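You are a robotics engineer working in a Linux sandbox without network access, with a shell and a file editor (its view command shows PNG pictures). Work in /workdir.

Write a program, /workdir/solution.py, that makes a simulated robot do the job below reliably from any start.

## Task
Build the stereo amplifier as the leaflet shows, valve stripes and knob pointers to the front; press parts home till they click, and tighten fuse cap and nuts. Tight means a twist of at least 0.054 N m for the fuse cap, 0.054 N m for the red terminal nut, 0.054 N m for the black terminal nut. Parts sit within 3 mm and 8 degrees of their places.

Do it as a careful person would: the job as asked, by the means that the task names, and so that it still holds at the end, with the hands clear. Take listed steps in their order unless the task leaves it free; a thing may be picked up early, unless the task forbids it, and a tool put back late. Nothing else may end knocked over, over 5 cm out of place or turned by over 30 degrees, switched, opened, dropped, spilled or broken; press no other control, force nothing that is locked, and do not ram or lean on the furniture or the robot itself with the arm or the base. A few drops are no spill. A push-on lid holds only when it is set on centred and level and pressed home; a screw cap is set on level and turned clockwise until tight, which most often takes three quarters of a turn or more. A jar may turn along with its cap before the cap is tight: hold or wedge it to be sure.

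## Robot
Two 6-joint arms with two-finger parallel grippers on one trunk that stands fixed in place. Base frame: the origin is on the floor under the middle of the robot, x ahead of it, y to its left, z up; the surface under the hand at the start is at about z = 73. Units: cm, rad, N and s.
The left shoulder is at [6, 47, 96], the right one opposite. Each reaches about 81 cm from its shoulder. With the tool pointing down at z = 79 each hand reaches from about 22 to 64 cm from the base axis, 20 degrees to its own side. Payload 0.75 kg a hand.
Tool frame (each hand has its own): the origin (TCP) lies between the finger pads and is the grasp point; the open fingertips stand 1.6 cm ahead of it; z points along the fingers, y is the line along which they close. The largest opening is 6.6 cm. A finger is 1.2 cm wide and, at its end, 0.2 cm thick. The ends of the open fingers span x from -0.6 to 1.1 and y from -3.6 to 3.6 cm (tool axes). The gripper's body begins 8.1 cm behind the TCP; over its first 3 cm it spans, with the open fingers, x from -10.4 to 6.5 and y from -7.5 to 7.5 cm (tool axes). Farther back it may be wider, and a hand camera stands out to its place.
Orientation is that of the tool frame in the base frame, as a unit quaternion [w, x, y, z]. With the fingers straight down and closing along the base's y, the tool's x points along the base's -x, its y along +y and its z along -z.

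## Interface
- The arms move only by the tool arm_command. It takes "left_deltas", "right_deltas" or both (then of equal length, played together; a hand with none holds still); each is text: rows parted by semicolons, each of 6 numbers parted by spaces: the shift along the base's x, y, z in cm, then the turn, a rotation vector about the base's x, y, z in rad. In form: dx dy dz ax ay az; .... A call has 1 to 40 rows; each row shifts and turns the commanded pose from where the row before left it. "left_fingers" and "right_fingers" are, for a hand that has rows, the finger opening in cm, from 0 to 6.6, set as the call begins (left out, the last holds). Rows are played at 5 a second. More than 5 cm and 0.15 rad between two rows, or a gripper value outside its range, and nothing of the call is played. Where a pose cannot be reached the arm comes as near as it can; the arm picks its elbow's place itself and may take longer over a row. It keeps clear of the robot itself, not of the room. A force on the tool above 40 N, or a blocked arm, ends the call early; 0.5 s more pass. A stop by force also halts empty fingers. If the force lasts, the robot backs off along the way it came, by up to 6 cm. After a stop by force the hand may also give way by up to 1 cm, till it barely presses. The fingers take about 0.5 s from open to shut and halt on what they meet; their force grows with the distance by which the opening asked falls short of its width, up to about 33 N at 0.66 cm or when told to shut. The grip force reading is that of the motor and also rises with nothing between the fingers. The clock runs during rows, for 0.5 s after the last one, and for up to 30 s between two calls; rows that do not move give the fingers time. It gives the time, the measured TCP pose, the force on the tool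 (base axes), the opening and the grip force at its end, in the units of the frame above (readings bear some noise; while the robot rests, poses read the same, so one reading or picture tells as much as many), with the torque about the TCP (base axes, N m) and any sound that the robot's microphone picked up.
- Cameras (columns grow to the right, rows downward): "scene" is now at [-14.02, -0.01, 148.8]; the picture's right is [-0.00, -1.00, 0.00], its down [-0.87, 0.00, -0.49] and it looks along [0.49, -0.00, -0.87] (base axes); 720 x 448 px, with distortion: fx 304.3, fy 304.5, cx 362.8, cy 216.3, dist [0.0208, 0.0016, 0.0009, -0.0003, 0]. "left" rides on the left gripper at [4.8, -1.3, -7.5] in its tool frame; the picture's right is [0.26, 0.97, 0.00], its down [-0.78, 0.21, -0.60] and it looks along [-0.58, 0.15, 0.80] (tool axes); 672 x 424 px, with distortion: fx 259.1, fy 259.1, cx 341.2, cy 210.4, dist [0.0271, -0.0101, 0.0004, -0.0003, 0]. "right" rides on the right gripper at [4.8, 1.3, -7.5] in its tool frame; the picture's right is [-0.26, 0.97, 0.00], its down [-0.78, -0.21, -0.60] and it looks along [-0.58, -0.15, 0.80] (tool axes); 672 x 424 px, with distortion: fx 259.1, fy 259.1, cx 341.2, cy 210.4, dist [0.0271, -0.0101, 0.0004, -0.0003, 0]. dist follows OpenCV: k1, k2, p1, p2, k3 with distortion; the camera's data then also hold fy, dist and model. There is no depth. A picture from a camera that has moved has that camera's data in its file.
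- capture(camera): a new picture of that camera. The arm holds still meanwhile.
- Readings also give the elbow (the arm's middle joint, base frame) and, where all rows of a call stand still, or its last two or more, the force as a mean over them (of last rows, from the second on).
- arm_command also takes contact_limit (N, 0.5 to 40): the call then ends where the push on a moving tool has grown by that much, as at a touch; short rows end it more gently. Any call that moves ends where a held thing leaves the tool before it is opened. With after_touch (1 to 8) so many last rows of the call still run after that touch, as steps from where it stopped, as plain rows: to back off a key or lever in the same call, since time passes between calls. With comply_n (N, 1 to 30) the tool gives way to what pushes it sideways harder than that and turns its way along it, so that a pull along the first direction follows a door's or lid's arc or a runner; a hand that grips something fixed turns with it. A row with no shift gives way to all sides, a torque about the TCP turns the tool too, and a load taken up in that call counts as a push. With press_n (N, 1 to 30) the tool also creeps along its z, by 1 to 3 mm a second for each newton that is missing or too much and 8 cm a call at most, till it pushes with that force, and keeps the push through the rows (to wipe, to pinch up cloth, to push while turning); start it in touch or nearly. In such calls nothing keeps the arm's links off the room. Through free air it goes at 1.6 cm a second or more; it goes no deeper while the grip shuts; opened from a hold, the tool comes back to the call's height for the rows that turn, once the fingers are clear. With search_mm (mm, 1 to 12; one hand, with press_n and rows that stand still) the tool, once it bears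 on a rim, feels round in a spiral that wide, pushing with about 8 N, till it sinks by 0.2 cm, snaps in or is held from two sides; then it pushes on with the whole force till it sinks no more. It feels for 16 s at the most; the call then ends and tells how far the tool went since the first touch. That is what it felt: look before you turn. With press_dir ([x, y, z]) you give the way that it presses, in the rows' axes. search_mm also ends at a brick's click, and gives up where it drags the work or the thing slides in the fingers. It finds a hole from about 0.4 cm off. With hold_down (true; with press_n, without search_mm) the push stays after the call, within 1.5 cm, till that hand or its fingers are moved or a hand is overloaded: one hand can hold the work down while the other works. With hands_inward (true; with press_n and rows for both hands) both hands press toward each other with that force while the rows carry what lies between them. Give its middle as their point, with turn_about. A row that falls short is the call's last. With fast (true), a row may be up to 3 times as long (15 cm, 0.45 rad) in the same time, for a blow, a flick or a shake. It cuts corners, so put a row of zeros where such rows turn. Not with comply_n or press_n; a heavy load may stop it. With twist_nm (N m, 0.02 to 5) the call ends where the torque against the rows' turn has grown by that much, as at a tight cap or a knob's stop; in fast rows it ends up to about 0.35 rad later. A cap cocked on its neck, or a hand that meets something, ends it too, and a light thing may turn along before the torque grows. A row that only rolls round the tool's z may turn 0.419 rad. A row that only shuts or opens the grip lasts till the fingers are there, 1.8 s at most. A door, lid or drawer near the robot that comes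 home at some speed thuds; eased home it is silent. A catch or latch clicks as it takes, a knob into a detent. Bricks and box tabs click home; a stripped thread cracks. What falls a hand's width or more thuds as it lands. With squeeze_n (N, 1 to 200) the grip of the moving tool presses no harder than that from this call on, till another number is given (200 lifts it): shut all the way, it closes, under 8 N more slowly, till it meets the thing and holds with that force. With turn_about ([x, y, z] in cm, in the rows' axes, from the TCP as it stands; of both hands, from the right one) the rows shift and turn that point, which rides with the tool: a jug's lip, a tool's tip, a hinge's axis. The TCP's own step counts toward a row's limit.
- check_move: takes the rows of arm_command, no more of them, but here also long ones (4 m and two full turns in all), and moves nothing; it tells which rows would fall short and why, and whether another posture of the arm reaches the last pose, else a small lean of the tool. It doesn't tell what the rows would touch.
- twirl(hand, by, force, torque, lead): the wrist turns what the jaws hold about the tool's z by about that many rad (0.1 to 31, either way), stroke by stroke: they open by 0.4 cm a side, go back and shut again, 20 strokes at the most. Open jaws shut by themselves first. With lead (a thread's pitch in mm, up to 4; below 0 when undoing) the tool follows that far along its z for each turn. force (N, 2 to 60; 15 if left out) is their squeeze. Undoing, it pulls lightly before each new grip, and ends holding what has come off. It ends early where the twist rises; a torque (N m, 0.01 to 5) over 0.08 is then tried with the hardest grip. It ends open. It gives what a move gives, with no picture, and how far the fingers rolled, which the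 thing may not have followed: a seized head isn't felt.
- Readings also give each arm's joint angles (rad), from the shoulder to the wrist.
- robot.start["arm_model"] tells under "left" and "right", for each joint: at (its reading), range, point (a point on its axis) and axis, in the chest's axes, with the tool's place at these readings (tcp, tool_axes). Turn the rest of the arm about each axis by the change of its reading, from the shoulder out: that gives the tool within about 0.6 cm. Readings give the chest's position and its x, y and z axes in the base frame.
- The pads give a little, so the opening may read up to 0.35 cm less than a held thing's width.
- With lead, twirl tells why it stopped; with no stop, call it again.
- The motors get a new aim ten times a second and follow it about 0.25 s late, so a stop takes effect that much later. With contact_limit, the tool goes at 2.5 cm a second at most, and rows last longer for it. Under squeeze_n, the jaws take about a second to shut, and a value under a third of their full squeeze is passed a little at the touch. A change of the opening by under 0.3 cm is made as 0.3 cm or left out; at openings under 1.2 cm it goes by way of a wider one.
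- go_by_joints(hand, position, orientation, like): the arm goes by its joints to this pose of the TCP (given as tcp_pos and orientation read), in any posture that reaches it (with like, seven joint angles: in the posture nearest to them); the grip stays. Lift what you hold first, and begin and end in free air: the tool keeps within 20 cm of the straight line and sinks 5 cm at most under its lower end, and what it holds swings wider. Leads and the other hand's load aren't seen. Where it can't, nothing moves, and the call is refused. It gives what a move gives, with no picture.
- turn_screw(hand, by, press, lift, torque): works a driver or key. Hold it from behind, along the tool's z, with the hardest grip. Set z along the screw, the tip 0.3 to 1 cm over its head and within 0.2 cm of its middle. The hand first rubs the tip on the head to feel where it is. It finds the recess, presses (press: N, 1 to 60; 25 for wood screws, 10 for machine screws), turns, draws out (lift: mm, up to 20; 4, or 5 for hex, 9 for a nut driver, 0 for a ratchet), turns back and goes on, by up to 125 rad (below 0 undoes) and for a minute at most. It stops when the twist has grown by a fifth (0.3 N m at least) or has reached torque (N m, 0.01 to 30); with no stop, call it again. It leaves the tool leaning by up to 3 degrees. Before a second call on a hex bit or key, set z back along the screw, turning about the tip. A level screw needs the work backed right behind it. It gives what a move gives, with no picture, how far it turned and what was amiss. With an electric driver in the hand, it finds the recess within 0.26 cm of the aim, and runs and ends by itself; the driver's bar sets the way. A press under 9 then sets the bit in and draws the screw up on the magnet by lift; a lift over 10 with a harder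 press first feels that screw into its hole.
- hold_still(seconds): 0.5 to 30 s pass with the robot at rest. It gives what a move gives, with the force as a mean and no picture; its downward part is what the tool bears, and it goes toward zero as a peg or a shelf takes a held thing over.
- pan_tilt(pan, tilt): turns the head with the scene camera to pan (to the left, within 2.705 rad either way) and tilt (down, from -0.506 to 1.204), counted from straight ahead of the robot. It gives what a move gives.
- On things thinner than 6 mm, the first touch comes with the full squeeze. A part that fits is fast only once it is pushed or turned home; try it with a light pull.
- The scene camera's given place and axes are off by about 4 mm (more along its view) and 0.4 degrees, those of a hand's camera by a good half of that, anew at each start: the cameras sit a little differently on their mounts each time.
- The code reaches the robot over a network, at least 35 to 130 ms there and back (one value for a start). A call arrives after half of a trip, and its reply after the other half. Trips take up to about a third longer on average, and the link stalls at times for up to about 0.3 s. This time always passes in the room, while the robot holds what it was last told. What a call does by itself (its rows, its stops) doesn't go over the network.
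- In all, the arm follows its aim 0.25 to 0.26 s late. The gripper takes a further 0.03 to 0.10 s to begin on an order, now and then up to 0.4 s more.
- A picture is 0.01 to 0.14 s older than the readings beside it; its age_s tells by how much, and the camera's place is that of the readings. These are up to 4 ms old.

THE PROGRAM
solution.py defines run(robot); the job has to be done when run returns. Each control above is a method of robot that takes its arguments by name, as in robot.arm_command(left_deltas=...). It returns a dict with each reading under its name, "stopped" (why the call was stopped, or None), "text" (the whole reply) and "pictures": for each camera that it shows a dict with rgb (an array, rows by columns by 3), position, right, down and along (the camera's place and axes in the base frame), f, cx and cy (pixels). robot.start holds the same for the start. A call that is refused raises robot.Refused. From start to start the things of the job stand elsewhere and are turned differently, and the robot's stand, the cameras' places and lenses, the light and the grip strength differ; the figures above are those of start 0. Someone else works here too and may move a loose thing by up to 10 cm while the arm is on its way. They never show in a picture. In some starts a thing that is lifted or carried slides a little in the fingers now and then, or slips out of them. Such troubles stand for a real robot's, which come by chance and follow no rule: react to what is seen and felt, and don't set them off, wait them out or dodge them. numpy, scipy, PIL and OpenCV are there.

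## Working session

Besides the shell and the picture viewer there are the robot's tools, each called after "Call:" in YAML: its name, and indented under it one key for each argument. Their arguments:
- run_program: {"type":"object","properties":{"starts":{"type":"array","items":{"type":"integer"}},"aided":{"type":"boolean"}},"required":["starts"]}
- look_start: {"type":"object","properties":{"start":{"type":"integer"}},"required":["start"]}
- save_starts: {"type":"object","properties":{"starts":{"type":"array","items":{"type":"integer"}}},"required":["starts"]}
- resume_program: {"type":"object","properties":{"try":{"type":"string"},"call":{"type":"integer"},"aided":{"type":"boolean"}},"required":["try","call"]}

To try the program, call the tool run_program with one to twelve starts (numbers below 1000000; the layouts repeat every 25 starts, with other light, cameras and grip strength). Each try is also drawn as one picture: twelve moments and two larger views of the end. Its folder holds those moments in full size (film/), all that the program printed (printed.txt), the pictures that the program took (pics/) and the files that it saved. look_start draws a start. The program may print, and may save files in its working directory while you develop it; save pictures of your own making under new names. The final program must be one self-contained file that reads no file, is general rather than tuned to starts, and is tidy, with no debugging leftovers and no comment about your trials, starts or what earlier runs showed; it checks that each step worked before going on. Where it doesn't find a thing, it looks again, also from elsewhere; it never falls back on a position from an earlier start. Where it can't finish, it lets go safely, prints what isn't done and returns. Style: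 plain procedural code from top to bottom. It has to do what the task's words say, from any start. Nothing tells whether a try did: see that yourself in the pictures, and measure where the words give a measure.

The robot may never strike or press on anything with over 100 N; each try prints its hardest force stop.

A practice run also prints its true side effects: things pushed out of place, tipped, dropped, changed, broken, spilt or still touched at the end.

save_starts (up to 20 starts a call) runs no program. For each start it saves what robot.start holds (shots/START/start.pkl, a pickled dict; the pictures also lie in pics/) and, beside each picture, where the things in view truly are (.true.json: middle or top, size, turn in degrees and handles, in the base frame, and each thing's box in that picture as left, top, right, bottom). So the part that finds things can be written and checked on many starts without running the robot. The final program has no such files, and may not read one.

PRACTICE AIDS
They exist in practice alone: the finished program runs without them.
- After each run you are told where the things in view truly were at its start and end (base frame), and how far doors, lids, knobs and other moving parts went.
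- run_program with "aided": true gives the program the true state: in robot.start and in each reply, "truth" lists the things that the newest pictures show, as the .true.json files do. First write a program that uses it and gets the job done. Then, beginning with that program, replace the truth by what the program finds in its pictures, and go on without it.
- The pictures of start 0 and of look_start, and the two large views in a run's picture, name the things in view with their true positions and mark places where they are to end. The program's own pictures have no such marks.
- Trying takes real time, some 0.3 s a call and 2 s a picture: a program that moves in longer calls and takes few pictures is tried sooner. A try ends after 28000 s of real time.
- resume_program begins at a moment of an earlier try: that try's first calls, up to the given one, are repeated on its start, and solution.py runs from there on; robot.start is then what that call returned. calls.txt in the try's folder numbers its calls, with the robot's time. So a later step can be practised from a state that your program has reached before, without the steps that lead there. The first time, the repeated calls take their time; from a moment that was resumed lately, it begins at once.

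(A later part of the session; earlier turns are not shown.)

```bash
cd /workdir && cat src/80*.py; cat dev/o.sh; dev/o.sh 035_start33 90 140 | cut -c1-260 | head -90
```

```text
# ---------------------------------------------------------------------------
# The job.
# ---------------------------------------------------------------------------

def nearest_loose(name, seat):
    loose = [part for part in WORLD["parts"] if part["name"] == name and not part["fitted"]]
    return min(loose, key=lambda part: np.linalg.norm((part["pose"] - on_chassis(seat))[:3, 3]), default=None)


def latched_parts():
    return [part for part in WORLD["parts"] if part["fitted"] and part["fastening"] == "click"]


def fasten(part, seat):
    """Presses or screws home a part that stands in its seat, and looks at it again."""
    if part["fastening"] == "screw" and not part["fast"]:
        part["fast"] = screw_down(part, on_chassis(seat))
        inspect(part)
    if part["fastening"] == "click":
        part["fast"] |= WORLD["clicks"] > len(latched_parts())
        if not (part["fast"] and np.all(misfit(part, on_chassis(seat)) < 0.6 * ALLOWED)):
            press_on_top(part, seat)
            inspect(part)


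def refasten(near):
    """Where a part was heard to spring loose, presses the fitted parts again, the nearest first."""
    latched = latched_parts()
    for part in sorted(latched, key=lambda part: math.dist(part["seat"], near))[:5]:
        if WORLD["clicks"] < len(latched):
            part["fast"] = False
            press_on_top(part, part["seat"])
    if WORLD["clicks"] < len(latched):
        print("A part was heard to spring loose, and has not clicked again.")
    WORLD["clicks"] = len(latched)


def bring_on(part, seat):
    """Takes a part to its seat or on toward it, or else makes room around it. Tells whether the part got on.
    A valve that lies on its stripe is first stood in its rack."""
    model, move = obstacles(part), None
    if part["name"].endswith("valve") and part["pose"][2, 2] < 0.9 and part["margin"] < 8:
        for hole in resting_places(part, model, False):
            move = move or plan_transfer(dict(part, symmetry=len(SPINS)), hole, model)
    move = move or plan_transfer(part, on_chassis(seat), model)
    if move:
        return transfer(part, move)
    log("no plan")
    near = neighbours(part)
    for count, other in enumerate(near, 1):
        if plan_transfer(part, on_chassis(seat), obstacles(part, *near[:count])):
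            move = plan_transfer(other, None, obstacles(other)) if inspect(other) else None
            if move:
                transfer(other, move)
                return False
    if hole_at(part, part["pose"]) is None:
        roll_out(part)
    return False


def carry_out(name, seat):
    """Fits one part, trying again where something goes amiss. Tells whether it is fast in its place."""
    setbacks, searches = 0, 0
    for _ in range(14):
        part = nearest_loose(name, seat)
        if not part or not (inspect(part) or part["fast"]):
            if part and setbacks < 3:
                search_near(middle_of(part))
            if not nearest_loose(name, seat) or setbacks >= 3:
                if searches == 3:
                    break
                searches += 1
                search_everywhere(searches)
            setbacks += 1
            continue
        if stands_in(part, shifted(on_chassis(seat), 0.1 * Z)) or part["fast"]:
            fasten(part, seat)
            off, allowed = misfit(part, on_chassis(seat)), (0.8 + 0.1 * min(setbacks, 2)) * ALLOWED
            log("seated", part, off)
            if (part["fast"] or part["fastening"] == "loose") and np.all(off < allowed):
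                part.update(fitted=True, seat=seat)
                refasten(seat)
                return True
            setbacks += 1
            if part["fastening"] == "screw" and off[1] < 0.6 * part["proud"]:
                continue
        setbacks += not bring_on(part, seat)
    return False


def run(robot):
    set_up_arms(robot)
    steps = list(STEPS)
    try:
        if find_bench():
            calibrate_arms()
            for effort in (0, 1):
                if len(WORLD["parts"]) < len(STEPS):
                    search_everywhere(effort)
            while steps and carry_out(*steps[0]):
                steps.pop(0)
    except (robot.Refused, ValueError, IndexError, cv2.error) as error:
        print("Had to stop:", error)
    if "bench" in WORLD:
        for arm in ARMS.values():
            if arm["load"]:
                put_away(arm["load"], part_pose(arm["load"]))
        for hand in SIDE:
            make_way(hand)
    print("Not done: " + ", ".join(name for name, _ in steps) if steps else "The amplifier is built.")
#!/bin/bash
# o.sh run from to : the log between two call numbers
awk -v a=$2 -v b=$3 '{n=$1; gsub(/[][]/,"",n); if (n ~ /^[0-9]+$/) c=n+0; if (c>=a && c<=b) print}' /workdir/runs/$1/out.txt | grep -Ev "${4:- sink | cand }" | sed -E 's/; the commanded pose is now the measured one//; s/\(the readings are from after the stop\)//; s/tool went since the first touch//; s/it sank and bears again, or is held from two sides/sank/' | cut -c1-170
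  91 SEARCH 28 views reach [22.  56.1] missing []
== cartridge fuse 0 91 t 234.3 cpu 21
== fuse cap 0 91 t 234.3 cpu 21
== pilot lamp jewel -15 91 t 234.3 cpu 21
== red terminal nut 15 91 t 234.3 cpu 21
== black terminal nut 15 91 t 234.3 cpu 21
== pointer knob -9.8 91 t 234.3 cpu 21
== pointer knob 9.8 91 t 234.3 cpu 21
== output transformer -13.3 91 t 234.3 cpu 21
== output transformer 13.3 91 t 234.3 cpu 21
  95 inspect [93, 95] [0.50 0.63] d [0.5 24.6 25.8] [85 21 -21] [0.71 18.05] [15.9 36.4 -2.9] t93 y-76 TRUE [15.8 36.9 -2.9] yaw 0.0 tilt 93
  95 plan left pitch 0 h 2.5 w 5.08 to [-15.8 37.1 -2.6]
  98 before [98] [0.69] d [0.0 0.2 0.1] [-0 -0 -0] [0.76]
    107 hover [-0.3 0.4 0.7] [-0.1 0.4 -0.2] 2 F [5 0 2]
  108 grip [0.02 0.05 0.07] 5.19
  112 held [112] [0.61] d [0.6 0.1 -0.2] [0 -2 -0] [0.61]
   [113] ['stopped in row 4 (left hand): the arm was blocked']
   [114] ['stopped in row 8 (left hand): the force on the tool passed its limit at 40 N ']
   [115] ['stopped in row 5 (left hand): the arm was blocked']
   [117] MOVED output valve [55.7, 39.0, 78.9] 0 -> [55.4, 39.1, 79.0] 3
   [117] ['stopped in row 5 (left hand): the arm was blocked']
   [118] MOVED output valve [55.4, 39.1, 79.0] 3 -> [55.0, 39.2, 79.1] 10
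   [118] ['stopped in row 7 (left hand): the force on the tool passed its limit at 40 N ']
  118 put failed
  119 held [119] [0.33] d [-0.1 -0.0 -0.2] [-0 0 0] [0.63]
   [120] ['stopped in row 5 (left hand): the force on the tool passed its limit at 40 N ']
   [121] MOVED output valve [55.0, 39.2, 79.1] 10 -> [54.8, 39.2, 79.2] 13
   [121] ['stopped in row 7 (left hand): the force on the tool passed its limit at 40 N ']
   [122] ['stopped in row 5 (left hand): the force on the tool passed its limit at 40 N ']
   [124] MOVED output valve [52.9, 61.1, 74.5] 91 -> [52.8, 63.5, 74.1] 92
   [124] ['stopped in row 4 (left hand): the force on the tool passed its limit at 40 N ']
   [125] ['stopped in row 7 (left hand): the force on the tool passed its limit at 40 N ']
  126 held [126] [0.59] d [-0.1 -0.1 -0.1] [-0 -0 0] [0.64]
   [127] ['stopped in row 6 (left hand): the arm was blocked']
   [128] ['stopped in row 7 (left hand): the force on the tool passed its limit at 40 N ']
   [129] ['stopped in row 4 (left hand): the force on the tool passed its limit at 40 N ']
   [130] ['stopped in row 7 (left hand): the arm was blocked']
   [131] ['stopped in row 6 (left hand): the arm was blocked']
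  133 held [133] [0.50] d [-0.0 -0.0 0.1] [0 0 0] [0.68]
   [134] ['stopped in row 3 (left hand): the force on the tool passed its limit at 40 N ']
   [136] ['stopped in row 3 (left hand): the force on the tool passed its limit at 40 N ']
  140 held [140] [0.62] d [0.2 -0.4 -0.1] [-1 -0 -0] [0.61]
```

```bash
cd /workdir && cat /tmp/a.py /tmp/b.py; python /tmp/b.py 035_start33 left 105 142 | cut -c1-220
```

```text
import sys; sys.path.insert(0,'/workdir/dev')
from L import *
def grav(h,q):
    tool, points, axes = arm_chain(h, q)
    weights = ((7.8, 0.35 * points[0] + 0.65 * points[2], 1), (10.9, (points[2] + points[3]) / 2, 2),(11.0, points[3] + 8.6 * tool[:3, 2], 4))
    return sum(np.cross(m-points[1],-Z*w/100)@axes[1] for w,m,l in weights),np.cross(axes[1],tool[:3,3]-points[1])/100,axes[1],np.linalg.norm((points[3]-points[1])[:2])
rows=[]
for run in sorted(glob.glob('runs/03[134]_*')+glob.glob('runs/029_*')):
    run=os.path.basename(run);log=readlog(run)
    for e in log:
        if len(e)>3 and isinstance(e[3],dict) and 'right_tcp_pos' in e[3] and e[1]=='arm_command':
            r=e[3]
            for h in SIDE:
                if h+'_deltas' in e[2] and 4.9<r[h+'_opening']<5.35 and r[h+'_grasp_force']>10:
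                    g,l,a,w=grav(h,rq(r,h));ex=l@r[h+'_force']+a@r[h+'_torque']
                    rows.append((g+ex,g,ex,-l[2],w,run,e[0],'blocked' in str(r['stopped'])))
seen=set()
for key in (lambda x:-x[0],lambda x:-(x[1]+6.5*x[3])):
  seen=set();k=0
  for x in sorted(rows,key=key):
    if x[5] not in seen and k<12: seen.add(x[5]);k+=1;print('tot %.1f g %.1f ex %.1f r %.2f wrist %.0f'%x[:5],'static %.1f'%(x[1]+6.5*x[3]),*x[5:])
  print()
for x in rows:
    if x[-1]: print('tot %.1f g %.1f ex %.1f r %.2f wrist %.0f'%x[:5],*x[5:])
exec(open('/tmp/a.py').read().split('rows=[]')[0])
run,h,lo,hi=sys.argv[1],sys.argv[2],int(sys.argv[3]),int(sys.argv[4])
for e in readlog(run):
    if lo<=e[0]<=hi and len(e)>3 and isinstance(e[3],dict) and e[1]=='arm_command' and h+'_deltas' in e[2]:
        r=e[3];g,l,a,w=grav(h,rq(r,h));ex=l@r[h+'_force']+a@r[h+'_torque']
        d=np.array([[float(x) for x in s.split()] for s in e[2][h+'_deltas'].split(';')])
        print(e[0],'cmd',d.sum(0)[:3].round(1),len(d),np.round(r[h+'_tcp_pos'],1),rq(r,h)[[1,2,4]],'F',np.round(r[h+'_force']),'g%.1f ex%.1f tot %.1f'%(g,ex,g+ex),r[h+'_opening'],str(r['stopped'])[-25:])
105 cmd [ 0.1  0.  -0.1] 2 [62.8 36.1 79. ] [1.033 0.782 1.332] F [-1. -0.  1.] g12.6 ex-0.3 tot 12.3 6.59 None
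106 cmd [-0.2 -0.3 -0.2] 2 [62.7 36.1 78.8] [1.033 0.791 1.321] F [ 5. -1.  2.] g12.5 ex-1.8 tot 10.7 6.59 None
107 cmd [-0.  -0.  -0.3] 2 [62.7 36.  78.5] [1.033 0.801 1.311] F [5. 0. 2.] g12.5 ex-1.8 tot 10.8 6.59 None
108 cmd [0. 0. 0.] 4 [62.7 36.  78.5] [1.033 0.801 1.311] F [3. 0. 1.] g12.5 ex-1.0 tot 11.5 5.19 None
109 cmd [ 0.5 -0.1  0.9] 3 [62.6 36.  78.6] [1.047 0.768 1.346] F [-18.   4.  -5.] g12.6 ex5.7 tot 18.3 5.19 None
110 cmd [0.1 0.2 0.4] 2 [62.8 35.9 78.9] [1.056 0.74  1.365] F [-18.   4.  -3.] g12.6 ex4.9 tot 17.5 5.19 None
111 cmd [ 0.2 -0.1  4.7] 7 [62.5 36.  80.4] [1.056 0.693 1.445] F [  9.  -1. -10.] g12.6 ex4.5 tot 17.1 5.19 None
113 cmd [-28.1   2.3  -5.1] 33 [62.1 36.  81. ] [1.056 0.674 1.487] F [ 1. -0. -2.] g12.6 ex1.4 tot 14.0 5.19 e is now the measured one
114 cmd [ 0.8 -0.2  6.6] 8 [61.5 36.1 81. ] [1.056 0.674 1.513] F [ 0. -1. -2.] g12.6 ex1.5 tot 14.1 5.19 e is now the measured one
115 cmd [-26.5   2.1  -2.6] 34 [60.7 36.2 79.5] [1.056 0.724 1.492] F [-7.  1. -4.] g12.5 ex3.3 tot 15.8 5.19 e is now the measured one
116 cmd [ 0.6 -0.1  6.5] 8 [60.1 36.4 80.4] [1.056 0.7   1.559] F [ 18.  -3. -14.] g12.5 ex4.9 tot 17.4 5.19 None
117 cmd [-26.3   2.1  -7.6] 33 [59.7 36.4 81.2] [1.054 0.675 1.609] F [-6.  1. -3.] g12.5 ex2.8 tot 15.3 5.19 e is now the measured one
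118 cmd [ 0.8 -0.2  6.4] 7 [59.4 36.4 81.7] [1.054 0.665 1.637] F [-4.  0. -4.] g12.5 ex2.8 tot 15.3 5.19 e is now the measured one
120 cmd [ 3.  -0.4 -2.5] 8 [59.4 36.5 81.5] [1.04  0.696 1.611] F [-11.   2.  -2.] g12.5 ex2.6 tot 15.0 5.19 e is now the measured one
121 cmd [ 0.8 -0.2  6.4] 7 [59.1 36.5 82.2] [1.038 0.681 1.644] F [ 6. -1. -3.] g12.5 ex0.9 tot 13.3 5.19 e is now the measured one
122 cmd [ 3.2 -0.4 -3. ] 9 [59.2 36.5 81.8] [1.038 0.691 1.628] F [ 4. -0. -4.] g12.5 ex1.5 tot 14.0 5.19 e is now the measured one
123 cmd [ 0.7 -0.1  6.4] 7 [58.9 36.6 83. ] [1.033 0.665 1.679] F [ 19.  -4. -14.] g12.4 ex5.0 tot 17.4 5.19 None
124 cmd [ 2.4 -0.3 -9.1] 10 [58.7 36.6 83. ] [1.033 0.667 1.688] F [-17.   3.  -5.] g12.4 ex4.9 tot 17.3 5.19 e is now the measured one
125 cmd [ 0.9 -0.2  6.1] 7 [58.7 36.6 82.8] [1.033 0.672 1.679] F [ 2. -1. -3.] g12.4 ex1.5 tot 14.0 5.19 e is now the measured one
127 cmd [-11.1 -12.4  -4. ] 38 [58.7 36.5 82.9] [1.033 0.672 1.679] F [ 1. -0. -3.] g12.4 ex1.6 tot 14.1 5.19 e is now the measured one
128 cmd [ 0.9 -0.2  6.1] 7 [58.6 36.5 82.8] [1.031 0.679 1.677] F [ 3. -1. -4.] g12.4 ex2.1 tot 14.5 5.19 e is now the measured one
129 cmd [-11.  -12.3  -3.9] 38 [58.4 36.5 82.4] [1.031 0.693 1.669] F [-3.  1. -4.] g12.4 ex2.7 tot 15.1 5.19 e is now the measured one
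130 cmd [ 0.7 -0.1  6.4] 7 [57.9 36.6 82.4] [1.028 0.703 1.688] F [ 5. -1. -3.] g12.4 ex1.3 tot 13.6 5.19 e is now the measured one
131 cmd [-10.3 -12.4  -3.5] 38 [57.5 36.6 83.1] [1.028 0.684 1.731] F [ 2. -1. -3.] g12.4 ex1.8 tot 14.1 5.19 e is now the measured one
132 cmd [ 0.6 -0.1  6.3] 7 [57.8 36.6 86.7] [0.969 0.668 1.766] F [20. -4. -7.] g12.3 ex1.7 tot 14.0 5.19 None
134 cmd [-13.4 -10.5   0.5] 40 [57.8 36.6 87.1] [0.956 0.682 1.759] F [ 3. -2. -4.] g12.2 ex2.0 tot 14.3 5.19 e is now the measured one
135 cmd [ 0.5 -0.1  6. ] 7 [58.2 36.6 90.6] [0.887 0.686 1.758] F [14. -2. -6.] g12.0 ex2.6 tot 14.7 5.19 None
136 cmd [-13.8 -10.3  -8.3] 40 [58.  36.6 90.2] [0.881 0.712 1.745] F [-14.   3.  -8.] g12.0 ex4.8 tot 16.8 5.19 e is now the measured one
137 cmd [0.  0.  6.3] 7 [58.4 36.6 94.4] [0.848 0.628 1.812] F [21. -4. -2.] g11.9 ex0.9 tot 12.8 5.19 None
138 cmd [-13.4 -10.3 -15.6] 40 [44.6 26.4 82. ] [0.407 1.887 0.667] F [ 2. -1. -2.] g8.6 ex0.9 tot 9.4 5.19 None
139 cmd [ 0.  0. -2.] 3 [44.6 26.4 80. ] [0.45  1.899 0.613] F [ 1.  0. -1.] g8.7 ex0.6 tot 9.3 5.19 None
141 cmd [ 0.7 -0.2 -0.4] 4 [44.9 26.5 79.2] [0.475 1.881 0.609] F [-5.  3. -2.] g8.8 ex2.3 tot 11.1 5.19 None
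142 cmd [ 0.  -0.1 -0.2] 2 [45.  26.3 79.1] [0.48  1.881 0.599] F [-4.  4. -2.] g8.8 ex2.1 tot 10.9 5.19 None
```

```bash
cd /workdir && ls runs | grep 033; grep -n "== output transformer" -A8 runs/033_start33/out.txt | cut -c1-200 | head -40
```

```text
033_start28
033_start29
033_start33
033_start35
033_start39
033_start41
033_start42
033_start44
033_start51
033_start57
033_start62
033_start86
422:== output transformer -13.3 788 t 1626.3 cpu 54
423-      cand output transformer [-21.8 -22.6 -3.3] t23 y12 [0.40 0.83]
424-      cand output transformer [-21.8 -22.2 -3.5] t95 y-100 [0.51 0.96]
425-      cand output transformer [-21.8 -22.6 -3.4] t21 y12 [0.45 0.89]
426-      cand output transformer [-21.9 -22.1 -3.5] t91 y-70 [0.56 1.03]
427-  793 inspect [791, 793] [0.74 0.18] d [15.5 6.7 29.1] [-61 -85 58] [0.57 10.48] [-22.0 -22.0 -3.2] t100 y-164 TRUE [-21.5 -21.9 -3.1] yaw 180.0 tilt 101
428-  795 inspect [791, 793, 795] [0.74 0.18 0.10] d [0.2 -0.0 0.0] [-0 -0 -0] [0.61 28.69] [-22.0 -22.0 -3.2] t100 y-164 TRUE [-21.5 -21.9 -3.1] yaw 180.0 tilt 101
429-  795 plan right pitch 115 h 3.0 w 5.12 to [-15.8 -21.5 -2.6]
430-  797 before [797] [0.64] d [-0.6 0.1 0.0] [0 -0 0] [0.78]
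--
471:== output transformer 13.3 890 t 1787.0 cpu 61
472-      cand output transformer [16.4 36.7 -2.8] t13 y-172 [0.45 0.88]
473-      cand output transformer [16.3 36.4 -3.0] t91 y93 [0.73 1.18]
474-      cand output transformer [16.3 36.4 -3.0] t14 y-81 [0.74 1.11]
475-      cand output transformer [16.2 36.4 -3.0] t76 y92 [0.73 1.15]
476-      cand output transformer [16.4 36.7 -2.8] t13 y-172 [0.47 0.89]
477-      cand output transformer [16.3 36.4 -3.0] t89 y95 [0.73 1.17]
478-  895 inspect [893, 895] [0.50 0.62] d [5.8 25.8 24.9] [85 17 -25] [0.72 14.58] [16.3 36.4 -3.0] t92 y-81 TRUE [16.2 37.0 -3.0] yaw 0.0 tilt 92
479-  897 inspect [893, 895, 897] [0.50 0.62 0.46] d [0.0 0.0 0.1] [0 -0 0] [0.68 26.36] [16.3 36.4 -3.0] t92 y-81 TRUE [16.2 37.0 -3.0] yaw 0.0 tilt 92
```

```bash
cd /workdir && dev/o.sh 033_start33 897 935 | head -20; python /tmp/b.py 033_start33 left 908 925 | cut -c1-200; echo; python /tmp/b.py 035_start29 right 105 120 | cut -c1-200;  python /tmp/b.py 035_start29 right 170 186 | cut -c1-200; dev/o.sh 035_start29 91 262 | grep -E "plan|inspect|failed" | cut -c1-200
```

```text
  897 inspect [893, 895, 897] [0.50 0.62 0.46] d [0.0 0.0 0.1] [0 -0 0] [0.68 26.36] [16.3 36.4 -3.0] t92 y-81 TRUE [16.2 37.0 -3.0] yaw 0.0 tilt 92
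  897 plan left pitch 0 h 2.5 w 5.08 to [-16.7 33.5 -2.6]
  900 before [900] [0.57] d [-0.2 0.3 0.3] [-0 -0 0] [0.63]
    909 hover [0.2 0.1 -0.1] [0.0 0.5 -0.1] 1 F [3 -2 1]
  910 grip [-0.01 0.01 -0.02] 5.19
  915 held [915] [0.51] d [-0.1 -0.0 -0.4] [-1 1 -0] [0.72]
  917 held [917] [0.29] d [-0.0 0.2 -0.1] [1 -1 -0] [0.66]
  934 inspect [932, 934] [0.47 0.43] d [-0.4 -0.8 -0.5] [0 1 0] [0.66 28.47] [-14.6 32.2 -2.6] t91 y64 TRUE [-15.1 32.4 -2.6] yaw 60.0 tilt 90
  934 plan left pitch -53 h 2.3 w 5.12 to [7.0 13.3 1.3]
908 cmd [ 0.2 -0.   0.7] 2 [62.4 36.3 78. ] [0.834 1.244 0.817] F [-7.  1.  1.] g11.6 ex0.7 tot 12.3 6.59 None
909 cmd [-0.3  0.1 -0.4] 2 [62.5 36.4 77.8] [0.834 1.248 0.806] F [ 3. -2.  1.] g11.6 ex-1.1 tot 10.5 6.59 None
910 cmd [0. 0. 0.] 4 [62.5 36.4 77.8] [0.834 1.248 0.806] F [-2. -0.  1.] g11.6 ex-0.3 tot 11.3 5.19 None
911 cmd [ 0.3 -0.1  0.6] 3 [62.4 36.4 77.9] [0.836 1.239 0.827] F [-12.   3.  -2.] g11.6 ex3.2 tot 14.8 5.19 None
912 cmd [ 0.1 -0.4  0.3] 2 [62.4 36.2 78. ] [0.843 1.223 0.843] F [-11.   3.  -4.] g11.7 ex4.1 tot 15.8 5.19 None
913 cmd [0.3 0.5 1. ] 3 [62.5 36.5 78.3] [0.843 1.21  0.869] F [-10.   1.  -4.] g11.7 ex4.2 tot 15.9 5.19 None
914 cmd [-0.  -0.2  3.9] 6 [62.1 36.5 80. ] [0.817 1.194 0.935] F [  3.  -1. -11.] g11.6 ex5.8 tot 17.5 5.19 None
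916 cmd [-28.1  -3.2  -3.1] 30 [34.8 33.3 80.9] [0.614 2.018 1.342] F [-6. -0. -1.] g8.0 ex1.2 tot 9.2 5.19 None
918 cmd [ 0.1 -0.  -0.9] 4 [34.9 33.3 80. ] [0.651 2.002 1.344] F [-6. -1. -2.] g8.1 ex1.5 tot 9.6 5.19 None
919 cmd [-0.1 -0.2 -0.1] 2 [35.  33.2 80. ] [0.653 2.002 1.34 ] F [-5.  0. -1.] g8.1 ex1.3 tot 9.4 5.19 None
920 cmd [-0.1 -0.  -0.2] 2 [35.  33.1 79.8] [0.656 2.002 1.337] F [-4.  0. -1.] g8.1 ex1.0 tot 9.1 5.19 None
921 cmd [-0.2  0.2 -0.2] 2 [34.9 33.1 79.6] [0.66  2.002 1.332] F [-1.  1. -1.] g8.1 ex0.7 tot 8.8 5.19 None
922 cmd [-0.1  0.  -0.1] 2 [35.  33.2 79.6] [0.661 2.002 1.33 ] F [ 1.  1. -2.] g8.1 ex0.6 tot 8.7 5.19 None
923 cmd [ 0.   0.  -0.2] 2 [34.9 33.2 79.4] [0.667 2.002 1.326] F [ 0. -1. -2.] g8.1 ex0.8 tot 8.9 5.19 None
924 cmd [ 0.  -0.  -0.2] 2 [34.9 33.2 79.4] [0.667 2.002 1.326] F [-2.  3.  3.] g8.1 ex-0.6 tot 7.5 5.19 None
925 cmd [ 0.  -0.  -0.2] 2 [34.9 33.2 79.3] [0.668 2.002 1.328] F [-1.  4.  7.] g8.1 ex-1.8 tot 6.3 5.19 None

105 cmd [-0.   0.  -0.1] 2 [ 64.2 -40.6  76.6] [1.08  1.086 1.147] F [ 3. -0.  2.] g12.1 ex-1.5 tot 10.6 6.59 None
106 cmd [0. 0. 0.] 4 [ 64.2 -40.6  76.6] [1.08  1.086 1.145] F [ 2. -1.  2.] g12.1 ex-1.6 tot 10.5 5.18 None
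107 cmd [ 0.5 -0.3  0.8] 3 [ 64.4 -40.6  76.6] [1.089 1.059 1.159] F [-10.   3.   1.] g12.1 ex1.1 tot 13.3 5.18 None
108 cmd [ 0.4 -0.1  1. ] 3 [ 64.6 -40.7  77. ] [1.093 1.035 1.175] F [-11.   3.  -1.] g12.2 ex2.9 tot 15.1 5.18 None
109 cmd [-0.1 -0.2  4. ] 6 [ 63.6 -40.8  76.8] [1.082 1.059 1.194] F [ 24.  -4. -16.] g12.1 ex4.2 tot 16.3 5.18 None
111 cmd [-19.2  11.8   0.9] 40 [ 63.1 -40.8  76.9] [1.075 1.072 1.21 ] F [-9.  2.  0.] g12.1 ex1.7 tot 13.8 5.18 e is now the measured one
112 cmd [ 0.6 -0.1  7.1] 8 [ 63.6 -41.   81.1] [0.983 1.096 1.222] F [ 14.  -3. -11.] g12.0 ex4.0 tot 16.0 5.18 None
113 cmd [-18.4  11.9  -6.1] 40 [ 62.7 -41.   81. ] [0.977 1.101 1.25 ] F [-1.  0. -3.] g11.9 ex2.1 tot 14.1 5.18 e is now the measured one
114 cmd [ 0.3 -0.   7. ] 8 [ 63.  -41.1  85.4] [0.892 1.108 1.276] F [ 13.  -2. -10.] g11.8 ex3.8 tot 15.7 5.18 None
115 cmd [-17.6  12.1 -10.1] 39 [ 62.1 -41.   85.2] [0.883 1.107 1.302] F [-0. -1. -4.] g11.8 ex2.3 tot 14.1 5.18 e is now the measured one
116 cmd [ 0.3 -0.1  7.5] 8 [ 61.9 -40.6  89.6] [0.803 1.098 1.349] F [  2.   0. -11.] g11.6 ex5.4 tot 17.0 5.18 None
118 cmd [  2.4   0.2 -14.9] 7 [ 63.8 -40.2  77.5] [1.061 1.084 1.176] F [-11.   2.  -2.] g12.1 ex3.1 tot 15.2 5.18 None
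120 cmd [ 1.5 -0.3  5.5] 10 [ 64.2 -40.5  77.5] [1.066 1.054 1.169] F [ 10.  -1. -17.] g12.1 ex7.9 tot 20.1 5.18 None
170 cmd [0. 0. 0.] 4 [ 64.5 -40.4  76.6] [1.066 1.107 1.108] F [-7.  2.  3.] g12.1 ex-0.5 tot 11.5 5.18 None
171 cmd [ 0.3 -0.   0.9] 3 [ 64.4 -40.5  76.7] [1.066 1.1   1.115] F [-9.  3. -1.] g12.1 ex2.0 tot 14.1 5.18 None
172 cmd [ 0.2 -0.   1. ] 3 [ 64.5 -40.5  76.9] [1.065 1.087 1.127] F [-8.  2. -5.] g12.1 ex4.2 tot 16.3 5.18 None
173 cmd [-0.1  0.5  1. ] 3 [ 64.3 -40.4  76.8] [1.065 1.093 1.127] F [12. -2. -9.] g12.1 ex2.4 tot 14.5 5.18 None
174 cmd [ 0.3 -0.4 -0.2] 2 [ 64.5 -40.4  77.1] [1.065 1.08  1.134] F [-6.  1. -5.] g12.1 ex4.0 tot 16.1 5.18 None
175 cmd [-0.5  0.3  2.8] 5 [ 63.4 -40.2  76.9] [1.049 1.112 1.148] F [ 22.  -3. -18.] g12.0 ex5.5 tot 17.5 5.18 None
177 cmd [-19.1  11.3  -1.2] 40 [ 62.8 -40.1  77. ] [1.044 1.119 1.171] F [-5.  1.  0.] g12.0 ex1.0 tot 13.0 5.18 e is now the measured one
178 cmd [ 0.5 -0.1  6.7] 8 [ 62.9 -40.2  80.9] [0.955 1.147 1.19 ] F [ 13.  -2. -11.] g11.9 ex4.0 tot 15.8 5.18 None
179 cmd [-18.1  11.2  -5.8] 40 [ 61.8 -40.3  80.9] [0.944 1.161 1.225] F [ 3. -0. -5.] g11.8 ex2.2 tot 13.9 5.18 e is now the measured one
180 cmd [ 0.2 -0.   6.6] 8 [ 61.8 -40.3  84.6] [0.866 1.178 1.248] F [  6.  -1. -10.] g11.6 ex4.7 tot 16.3 5.18 None
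181 cmd [-16.6  11.3  -9.5] 39 [ 45.2 -29.4  78.7] [0.81  1.672 1.314] F [-5. -5. -1.] g9.8 ex1.8 tot 11.6 5.18 None
183 cmd [-0.1 -0.5 -0.8] 4 [ 45.4 -29.5  78. ] [0.827 1.672 1.304] F [-0.  1. -3.] g9.8 ex1.3 tot 11.0 5.18 None
184 cmd [0.5 0.2 0.2] 2 [ 45.6 -29.6  78. ] [0.829 1.665 1.304] F [-5. -3. -2.] g9.8 ex1.7 tot 11.5 5.18 None
185 cmd [-0.4 -0.  -0.3] 2 [ 45.5 -29.6  77.9] [0.833 1.665 1.304] F [ 1. -1. -3.] g9.8 ex1.2 tot 11.0 5.18 None
186 cmd [ 0.2  0.2 -0. ] 2 [ 45.5 -29.6  77.6] [0.841 1.66  1.304] F [-5. -5. -2.] g9.8 ex2.2 tot 12.0 5.18 None
  95 inspect [93, 95] [0.60 0.59] d [-4.4 -24.1 26.9] [-82 35 18] [0.72 19.06] [16.2 -40.2 -3.0] t94 y-113 TRUE [16.0 -40.7 -2.9] yaw 0.0 tilt 95
  95 plan right pitch -150 h 3.3 w 5.12 to [-3.8 -28.5 -2.6]
  116 put failed
  159 inspect [157, 159] [0.74 0.60] d [1.6 0.4 -0.8] [-1 4 -1] [0.74 33.88] [16.4 -40.0 -3.0] t95 y-115 TRUE [16.2 -40.5 -2.9] yaw 0.0 tilt 95
  159 plan right pitch -150 h 3.3 w 5.12 to [-3.8 -28.5 -2.6]
  201 inspect [199, 201] [0.74 0.55] d [0.2 -0.2 0.2] [1 -0 0] [0.67 20.64] [-2.4 -30.7 -2.6] t90 y120 TRUE [-2.7 -30.2 -2.6] yaw 2.0 tilt 90
  201 plan right pitch -53 h 2.3 w 5.12 to [7.0 -13.3 1.3]
```

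```bash
cd /workdir && cat src/10*.py; python /tmp/a.py | head -40
```

```text
# ---------------------------------------------------------------------------
# Frames and arm kinematics. A pose is a 4 x 4 matrix; lengths are in cm.
# ---------------------------------------------------------------------------

X, Y, Z = np.eye(3)
SIDE = {"left": 1, "right": -1}
OTHER = {"left": "right", "right": "left"}
UPPER_ARM = np.array([5.955, 0.0, 30.0])
FOREARM = 30.0
WRIST_TO_TCP = 20.0
FLANGE_TO_TOOL = np.array([[0.0, 0, 1], [0, 1, 0], [-1, 0, 0]])
DOWN = np.diag([-1.0, 1, -1])
SPINS = np.radians(np.arange(0, 360, 15))
JOINT_LOW = np.array([-3.05, -1.81, 0.6, -3.05, 0.2, -3.05])
JOINT_HIGH = np.array([3.05, 1.22, 3.10, 3.05, 2.19, 3.05])


def unit(v):
    return v / (np.linalg.norm(v, axis=-1, keepdims=True) + 1e-12)


def rot(vector):
    return cv2.Rodrigues(np.asarray(vector, float))[0]


def rotvec(matrix):
    return Rotation.from_matrix(matrix[:3, :3]).as_rotvec()


def frame(position=(0, 0, 0), turn=None):
    pose = np.eye(4)
    pose[:3, 3] = position
    if turn is not None:
        pose[:3, :3] = turn
    return pose


def turned(angle, axis):
    return frame(turn=rot(angle * axis))


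def inverse(pose):
    return frame(-pose[:3, :3].T @ pose[:3, 3], pose[:3, :3].T)


def apply(pose, points):
    return np.asarray(points) @ pose[:3, :3].T + pose[:3, 3]


def shifted(pose, shift):
    return frame(shift) @ pose


def nudged(pose, step):
    """The pose shifted by step[:3] and turned about its own origin by step[3:]."""
    return frame(pose[:3, 3] + step[:3], rot(step[3:]) @ pose[:3, :3])


def difference(goal, pose):
    """The step that nudges pose to goal."""
    return np.r_[goal[:3, 3] - pose[:3, 3], rotvec(goal[:3, :3] @ pose[:3, :3].T)]


def shoulder(hand):
    return np.array([6.0, 47.0 * SIDE[hand], 96.0])


def arm_chain(hand, q):
    """Tool pose, and a point and the direction of each joint's axis."""
    side = SIDE[hand]
    upper = rot(-side * q[0] * Z) @ rot(q[1] * Y)
    lower = upper @ rot((q[2] - np.pi / 2) * Y)
    rolled = lower @ rot(-side * q[3] * X)
    flange = rolled @ rot(q[4] * Y) @ rot(-side * q[5] * X)
    base = shoulder(hand)
    elbow = base + upper @ UPPER_ARM
    wrist = elbow + FOREARM * lower[:, 0]
    tool = frame(wrist + WRIST_TO_TCP * flange[:, 0], flange @ FLANGE_TO_TOOL)
    points = np.array([base, base, elbow, wrist, wrist, wrist])
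    axes = np.array([-side * Z, upper[:, 1], upper[:, 1], -side * lower[:, 0],
                     rolled[:, 1], -side * flange[:, 0]])
    return tool, points, axes


def tool_pose(hand, q):
    return arm_chain(hand, q)[0]


def inverse_kinematics(hand, poses, offsets, margin):
    """For each pose, the joint angles less their offsets; NaN where they are not well inside their ranges."""
    side, upper = SIDE[hand], math.hypot(*UPPER_ARM)
    x, y, z = np.moveaxis(poses[..., :3, 3] - WRIST_TO_TCP * poses[..., :3, 2] - shoulder(hand), -1, 0)
    out, heading = np.hypot(x, y), np.arctan2(y, x)
    reach = np.hypot(out, z)
    lift = np.arctan2(z, out) + np.arccos(
        np.clip((upper ** 2 + reach ** 2 - FOREARM ** 2) / (2 * upper * reach), -1, 1))
    dip = np.arctan2(upper * np.sin(lift) - z, out - upper * np.cos(lift))
    lean = math.atan2(UPPER_ARM[2], UPPER_ARM[0]) - lift
    a, b, c = np.moveaxis(poses[..., :3, :3] @ FLANGE_TO_TOOL.T, (-2, -1), (0, 1))
    a, b = np.cos(heading) * a + np.sin(heading) * b, np.cos(heading) * b - np.sin(heading) * a
    a, c = np.cos(dip) * a - np.sin(dip) * c, np.cos(dip) * c + np.sin(dip) * a
    q = np.stack([-side * heading, lean, dip - lean + np.pi / 2, -side * np.arctan2(b[0], -c[0]),
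                  np.arccos(np.clip(a[0], -1, 1)), -side * np.arctan2(a[1], a[2])], -1) - offsets
    fine = np.all((q > JOINT_LOW + margin) & (q < JOINT_HIGH - margin), -1) & (reach > 19) & (out > 14)
    return np.where(fine[..., None], q, np.nan)
tot 20.1 g 11.6 ex 8.5 r 0.59 wrist 53 static 15.5 029_start14 806 False
tot 18.8 g 12.7 ex 6.1 r 0.62 wrist 58 static 16.8 033_start42 923 False
tot 18.6 g 12.6 ex 6.0 r 0.62 wrist 57 static 16.6 033_start57 909 False
tot 18.6 g 12.7 ex 5.9 r 0.62 wrist 57 static 16.7 031_start37 959 False
tot 18.0 g 11.7 ex 6.4 r 0.57 wrist 53 static 15.4 029_start8 896 False
tot 17.8 g 12.6 ex 5.2 r 0.58 wrist 58 static 16.4 034_start29 181 False
tot 17.6 g 12.7 ex 4.9 r 0.62 wrist 57 static 16.7 031_start61 943 False
tot 17.5 g 11.6 ex 5.8 r 0.57 wrist 53 static 15.4 033_start33 914 False
tot 17.3 g 11.9 ex 5.5 r 0.58 wrist 54 static 15.7 029_start4 1059 False
tot 17.2 g 12.5 ex 4.7 r 0.56 wrist 58 static 16.2 033_start29 822 False
tot 17.2 g 12.9 ex 4.3 r 0.62 wrist 59 static 16.9 033_start51 1011 False
tot 17.2 g 11.6 ex 5.6 r 0.60 wrist 52 static 15.4 031_start38 957 False

tot 17.7 g 12.8 ex 4.9 r 0.63 wrist 58 static 17.0 033_start42 920 False
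tot 17.2 g 12.9 ex 4.3 r 0.62 wrist 59 static 16.9 033_start51 1011 False
tot 15.5 g 12.8 ex 2.6 r 0.62 wrist 58 static 16.9 031_start26 984 False
tot 5.3 g 12.8 ex -7.5 r 0.62 wrist 58 static 16.8 033_start62 1024 False
tot 13.2 g 12.8 ex 0.4 r 0.62 wrist 58 static 16.8 031_start17 936 False
tot 14.7 g 12.7 ex 2.0 r 0.63 wrist 58 static 16.8 029_start7 960 False
tot 13.5 g 12.8 ex 0.7 r 0.62 wrist 58 static 16.8 031_start37 926 False
tot 3.8 g 12.7 ex -8.9 r 0.62 wrist 57 static 16.8 033_start86 997 False
tot 15.8 g 12.7 ex 3.1 r 0.62 wrist 58 static 16.8 031_start61 937 False
tot 14.1 g 12.6 ex 1.4 r 0.63 wrist 57 static 16.7 033_start57 873 False
tot 14.4 g 12.5 ex 1.9 r 0.62 wrist 56 static 16.6 029_start11 927 False
tot 16.5 g 12.7 ex 3.8 r 0.58 wrist 58 static 16.5 034_start29 122 False

tot 13.9 g 12.4 ex 1.5 r 0.55 wrist 57 034_start29 116 True
tot 15.3 g 12.3 ex 3.0 r 0.54 wrist 57 034_start29 118 True
tot 14.4 g 12.5 ex 1.9 r 0.56 wrist 58 034_start29 184 True
tot 13.6 g 12.5 ex 1.2 r 0.55 wrist 58 034_start29 186 True
tot 14.3 g 12.4 ex 1.9 r 0.54 wrist 58 034_start29 187 True
tot 14.5 g 12.4 ex 2.1 r 0.53 wrist 58 034_start29 188 True
tot 15.1 g 12.2 ex 2.9 r 0.54 wrist 57 034_start29 200 True
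tot 14.2 g 12.2 ex 2.0 r 0.53 wrist 57 034_start29 202 True
```

```bash
cd /workdir && cat dev/sub.py; grep -n "def room" -A22 src/30*.py; sed -n 1,146p src/42*.py | grep -n "transformer" -B2 -A12 | sed -n 1,90p; grep -n "droop" src/*
```

```text
def sub(f,a,b,n=1):
    f='/workdir/src/'+f if '/' not in f else f
    import glob;f=glob.glob(f+'*')[0]
    s=open(f).read();assert a in s,(f,a);open(f,'w').write(s.replace(a,b) if n==0 else s.replace(a,b,n))
def fn(f,name,text):
    """replaces a whole function"""
    import glob,re;f=glob.glob('/workdir/src/'+f+'*')[0];s=open(f).read()
    i=s.index('def '+name+'(');m=re.search(r'\n\n\n\S',s[i:]);j=i+m.start()+3 if m else len(s)
    open(f,'w').write((s[:i]+(text.strip('\n')+'\n\n\n' if text else '')+s[j:]).rstrip('\n')+'\n')
54:def room(model, balls, enough):
55-    """How far balls (x, y, z, radius) are from a model; distances beyond enough are not told apart."""
56-    points, radius = balls[..., :3].reshape(-1, 3), balls[..., 3].ravel()
57-    low, high = points.T - radius - enough, points.T + radius + enough
58-    spread = np.einsum("nij,nj->ni", np.abs(model["turn"]), widest(model))
59-    start, end = model["centre"] - spread, model["centre"] + spread
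60-    least = np.full(len(points), float(enough))
61-    for i in np.nonzero(np.all((end > low.min(1, initial=1e4)) & (start < high.max(1, initial=-1e4)), 1)
62-                        & (model["half"][:, 2] > 0.08))[0]:
63-        near = np.nonzero((low[2] < end[i, 2]) & (low[1] < end[i, 1]) & (high[1] > start[i, 1])
64-                          & (low[0] < end[i, 0]) & (high[0] > start[i, 0]))[0]
65-        local, half = (points[near] - model["centre"][i]) @ model["turn"][i], model["half"][i]
66-        beyond = np.abs(local) - half
67-        if model["form"][i] == CYLINDER:
68-            girth = half[0] * (1 + model["taper"][i] * (local[:, 2] / half[2]).clip(-1, 1))
69-            beyond = np.column_stack([np.hypot(*local.T[:2]) - girth, beyond[:, 2]])
70-        elif model["form"][i] == BALL:
71-            beyond = np.linalg.norm(local, axis=1, keepdims=True) - half[0]
72-        distance = np.linalg.norm(beyond.clip(0), axis=1) + beyond.max(1).clip(None, 0)
73-        least[near] = np.minimum(least[near], distance - radius[near])
74-    return least.reshape(balls.shape[:-1])
75-
76-
52-                          box(-0.73, 0, 2.09, 2.11, 1.32, 0.26, BLACK)],
53-                         1.43, (1.3, 0.8), 1.4, 0.2, symmetry=1, pushes=3),
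54:    "output transformer": kind([box(0, 0, 0, 5.06, 5.12, 5.12, IRON, fillet=0.3), box(0, 0, 5.06, 5.08, 0.6, 4, GOLD)]
55-                               + [cylinder(0, y, -1.05, 0, 0.17, BRASS) for y in (-1.5, 1.5)],
56-                               2.56, (2.7, 3.8, 1.5), 0.92, 0.16, symmetry=2),
57-    "smoothing capacitor": kind([rod(0, 5.78, 1.46, BLUE, fillet=0.15), rod(5.78, 5.8, 1.2, WHITE)],
58-                                1.46, (4.0, 2.8, 4.9, 1.4), 1.15, 0.1),
59-    "valve shield": kind([rod(0, 6.27, 1.38, SHINY), rod(-0.005, 0.1, 1.25, BLACK), rod(6.2, 6.275, 0.56, HOLE)],
60-                         1.38, (4.4, 3.1, 5.4, 1.5), 5.9, 0.2),
61-    "small driver valve": valve([(0, 1.04), (4.1, 1.04)], [(4.62, 0.74), (4.93, 0.2)], (0.73, 3.3, 0.59, 1.27), 0.81,
62-                                [box(-1.05, 0, 0.15, 1.95, 0.02, 0.43, CHALK, weight=0.6),
63-                                 rod(-0.65, 0, 0.6, SHINY, weight=0)],
64-                                radius=1.04, grips=(2.5, 1.4, 3.5), rise=0.6, proud=0.33, pushes=3, slides=False),
65-    "output valve": valve([(1.95, 1.46), (6.8, 1.46)], [(7.62, 1.2), (7.92, 0.5)], (2.82, 5.95, 1.0, 1.73), 1.2,
66-                          octal_base(EBONY), radius=1.46, grips=(4.6, 6.0), rise=1.35, proud=0.2),
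--
75-         ("red terminal nut", (-1.8, 15, 0.7)), ("black terminal nut", (-6.4, 15, 0.7)),
76-         ("pointer knob", (-6, -9.8, 0.2)), ("pointer knob", (-6, 9.8, 0.2)),
77:         ("output transformer", (7, -13.3, 1.28)), ("output transformer", (7, 13.3, 1.28)),
78-         ("smoothing capacitor", (7, -7, 0.05)), ("smoothing capacitor", (7, 7, 0.05)),
79-         ("small driver valve", (-2.6, 5.3, 1.0)), ("small driver valve", (-2.6, -5.3, 1.0)),
80-         ("valve shield", (-2.6, 5.3, 0.05)), ("valve shield", (-2.6, -5.3, 0.05)),
81-         ("output valve", (0, -10.5, 1.45)), ("rectifier valve", (0, 0, 1.45)), ("output valve", (0, 10.5, 1.45))]
82-
83-# How far a part may be off its seat sideways, upward and by angle, and the twist in N m that is taken for tight.
84-ALLOWED = np.array([0.3, 0.3, np.radians(8)])
85-TIGHT = 0.08
86-
87-# The holes of the racks: where a part that stands in one has its origin.
88-RACK_HOLES = [("output valve", (7.3, 39, -3.65)), ("output valve", (7.3, 31.5, -3.65)),
89-              ("rectifier valve", (7.3, 24, -3.65)),
src/50_arms.py:62:                      "local error": np.eye(4), "load": None, "droop": 0}
src/50_arms.py:146:    """Moves through joint readings, with each aim set ahead by the joints' slack and the droop under a load."""
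src/50_arms.py:152:        slack[0, 1] -= arm["droop"]
src/65_handle.py:72:    ARMS[hand].update(load=None, droop=0)
src/65_handle.py:92:            ARMS[hand]["droop"] = np.clip(ARMS[hand]["q"][1] - lifted[1], 0, 0.07)
```

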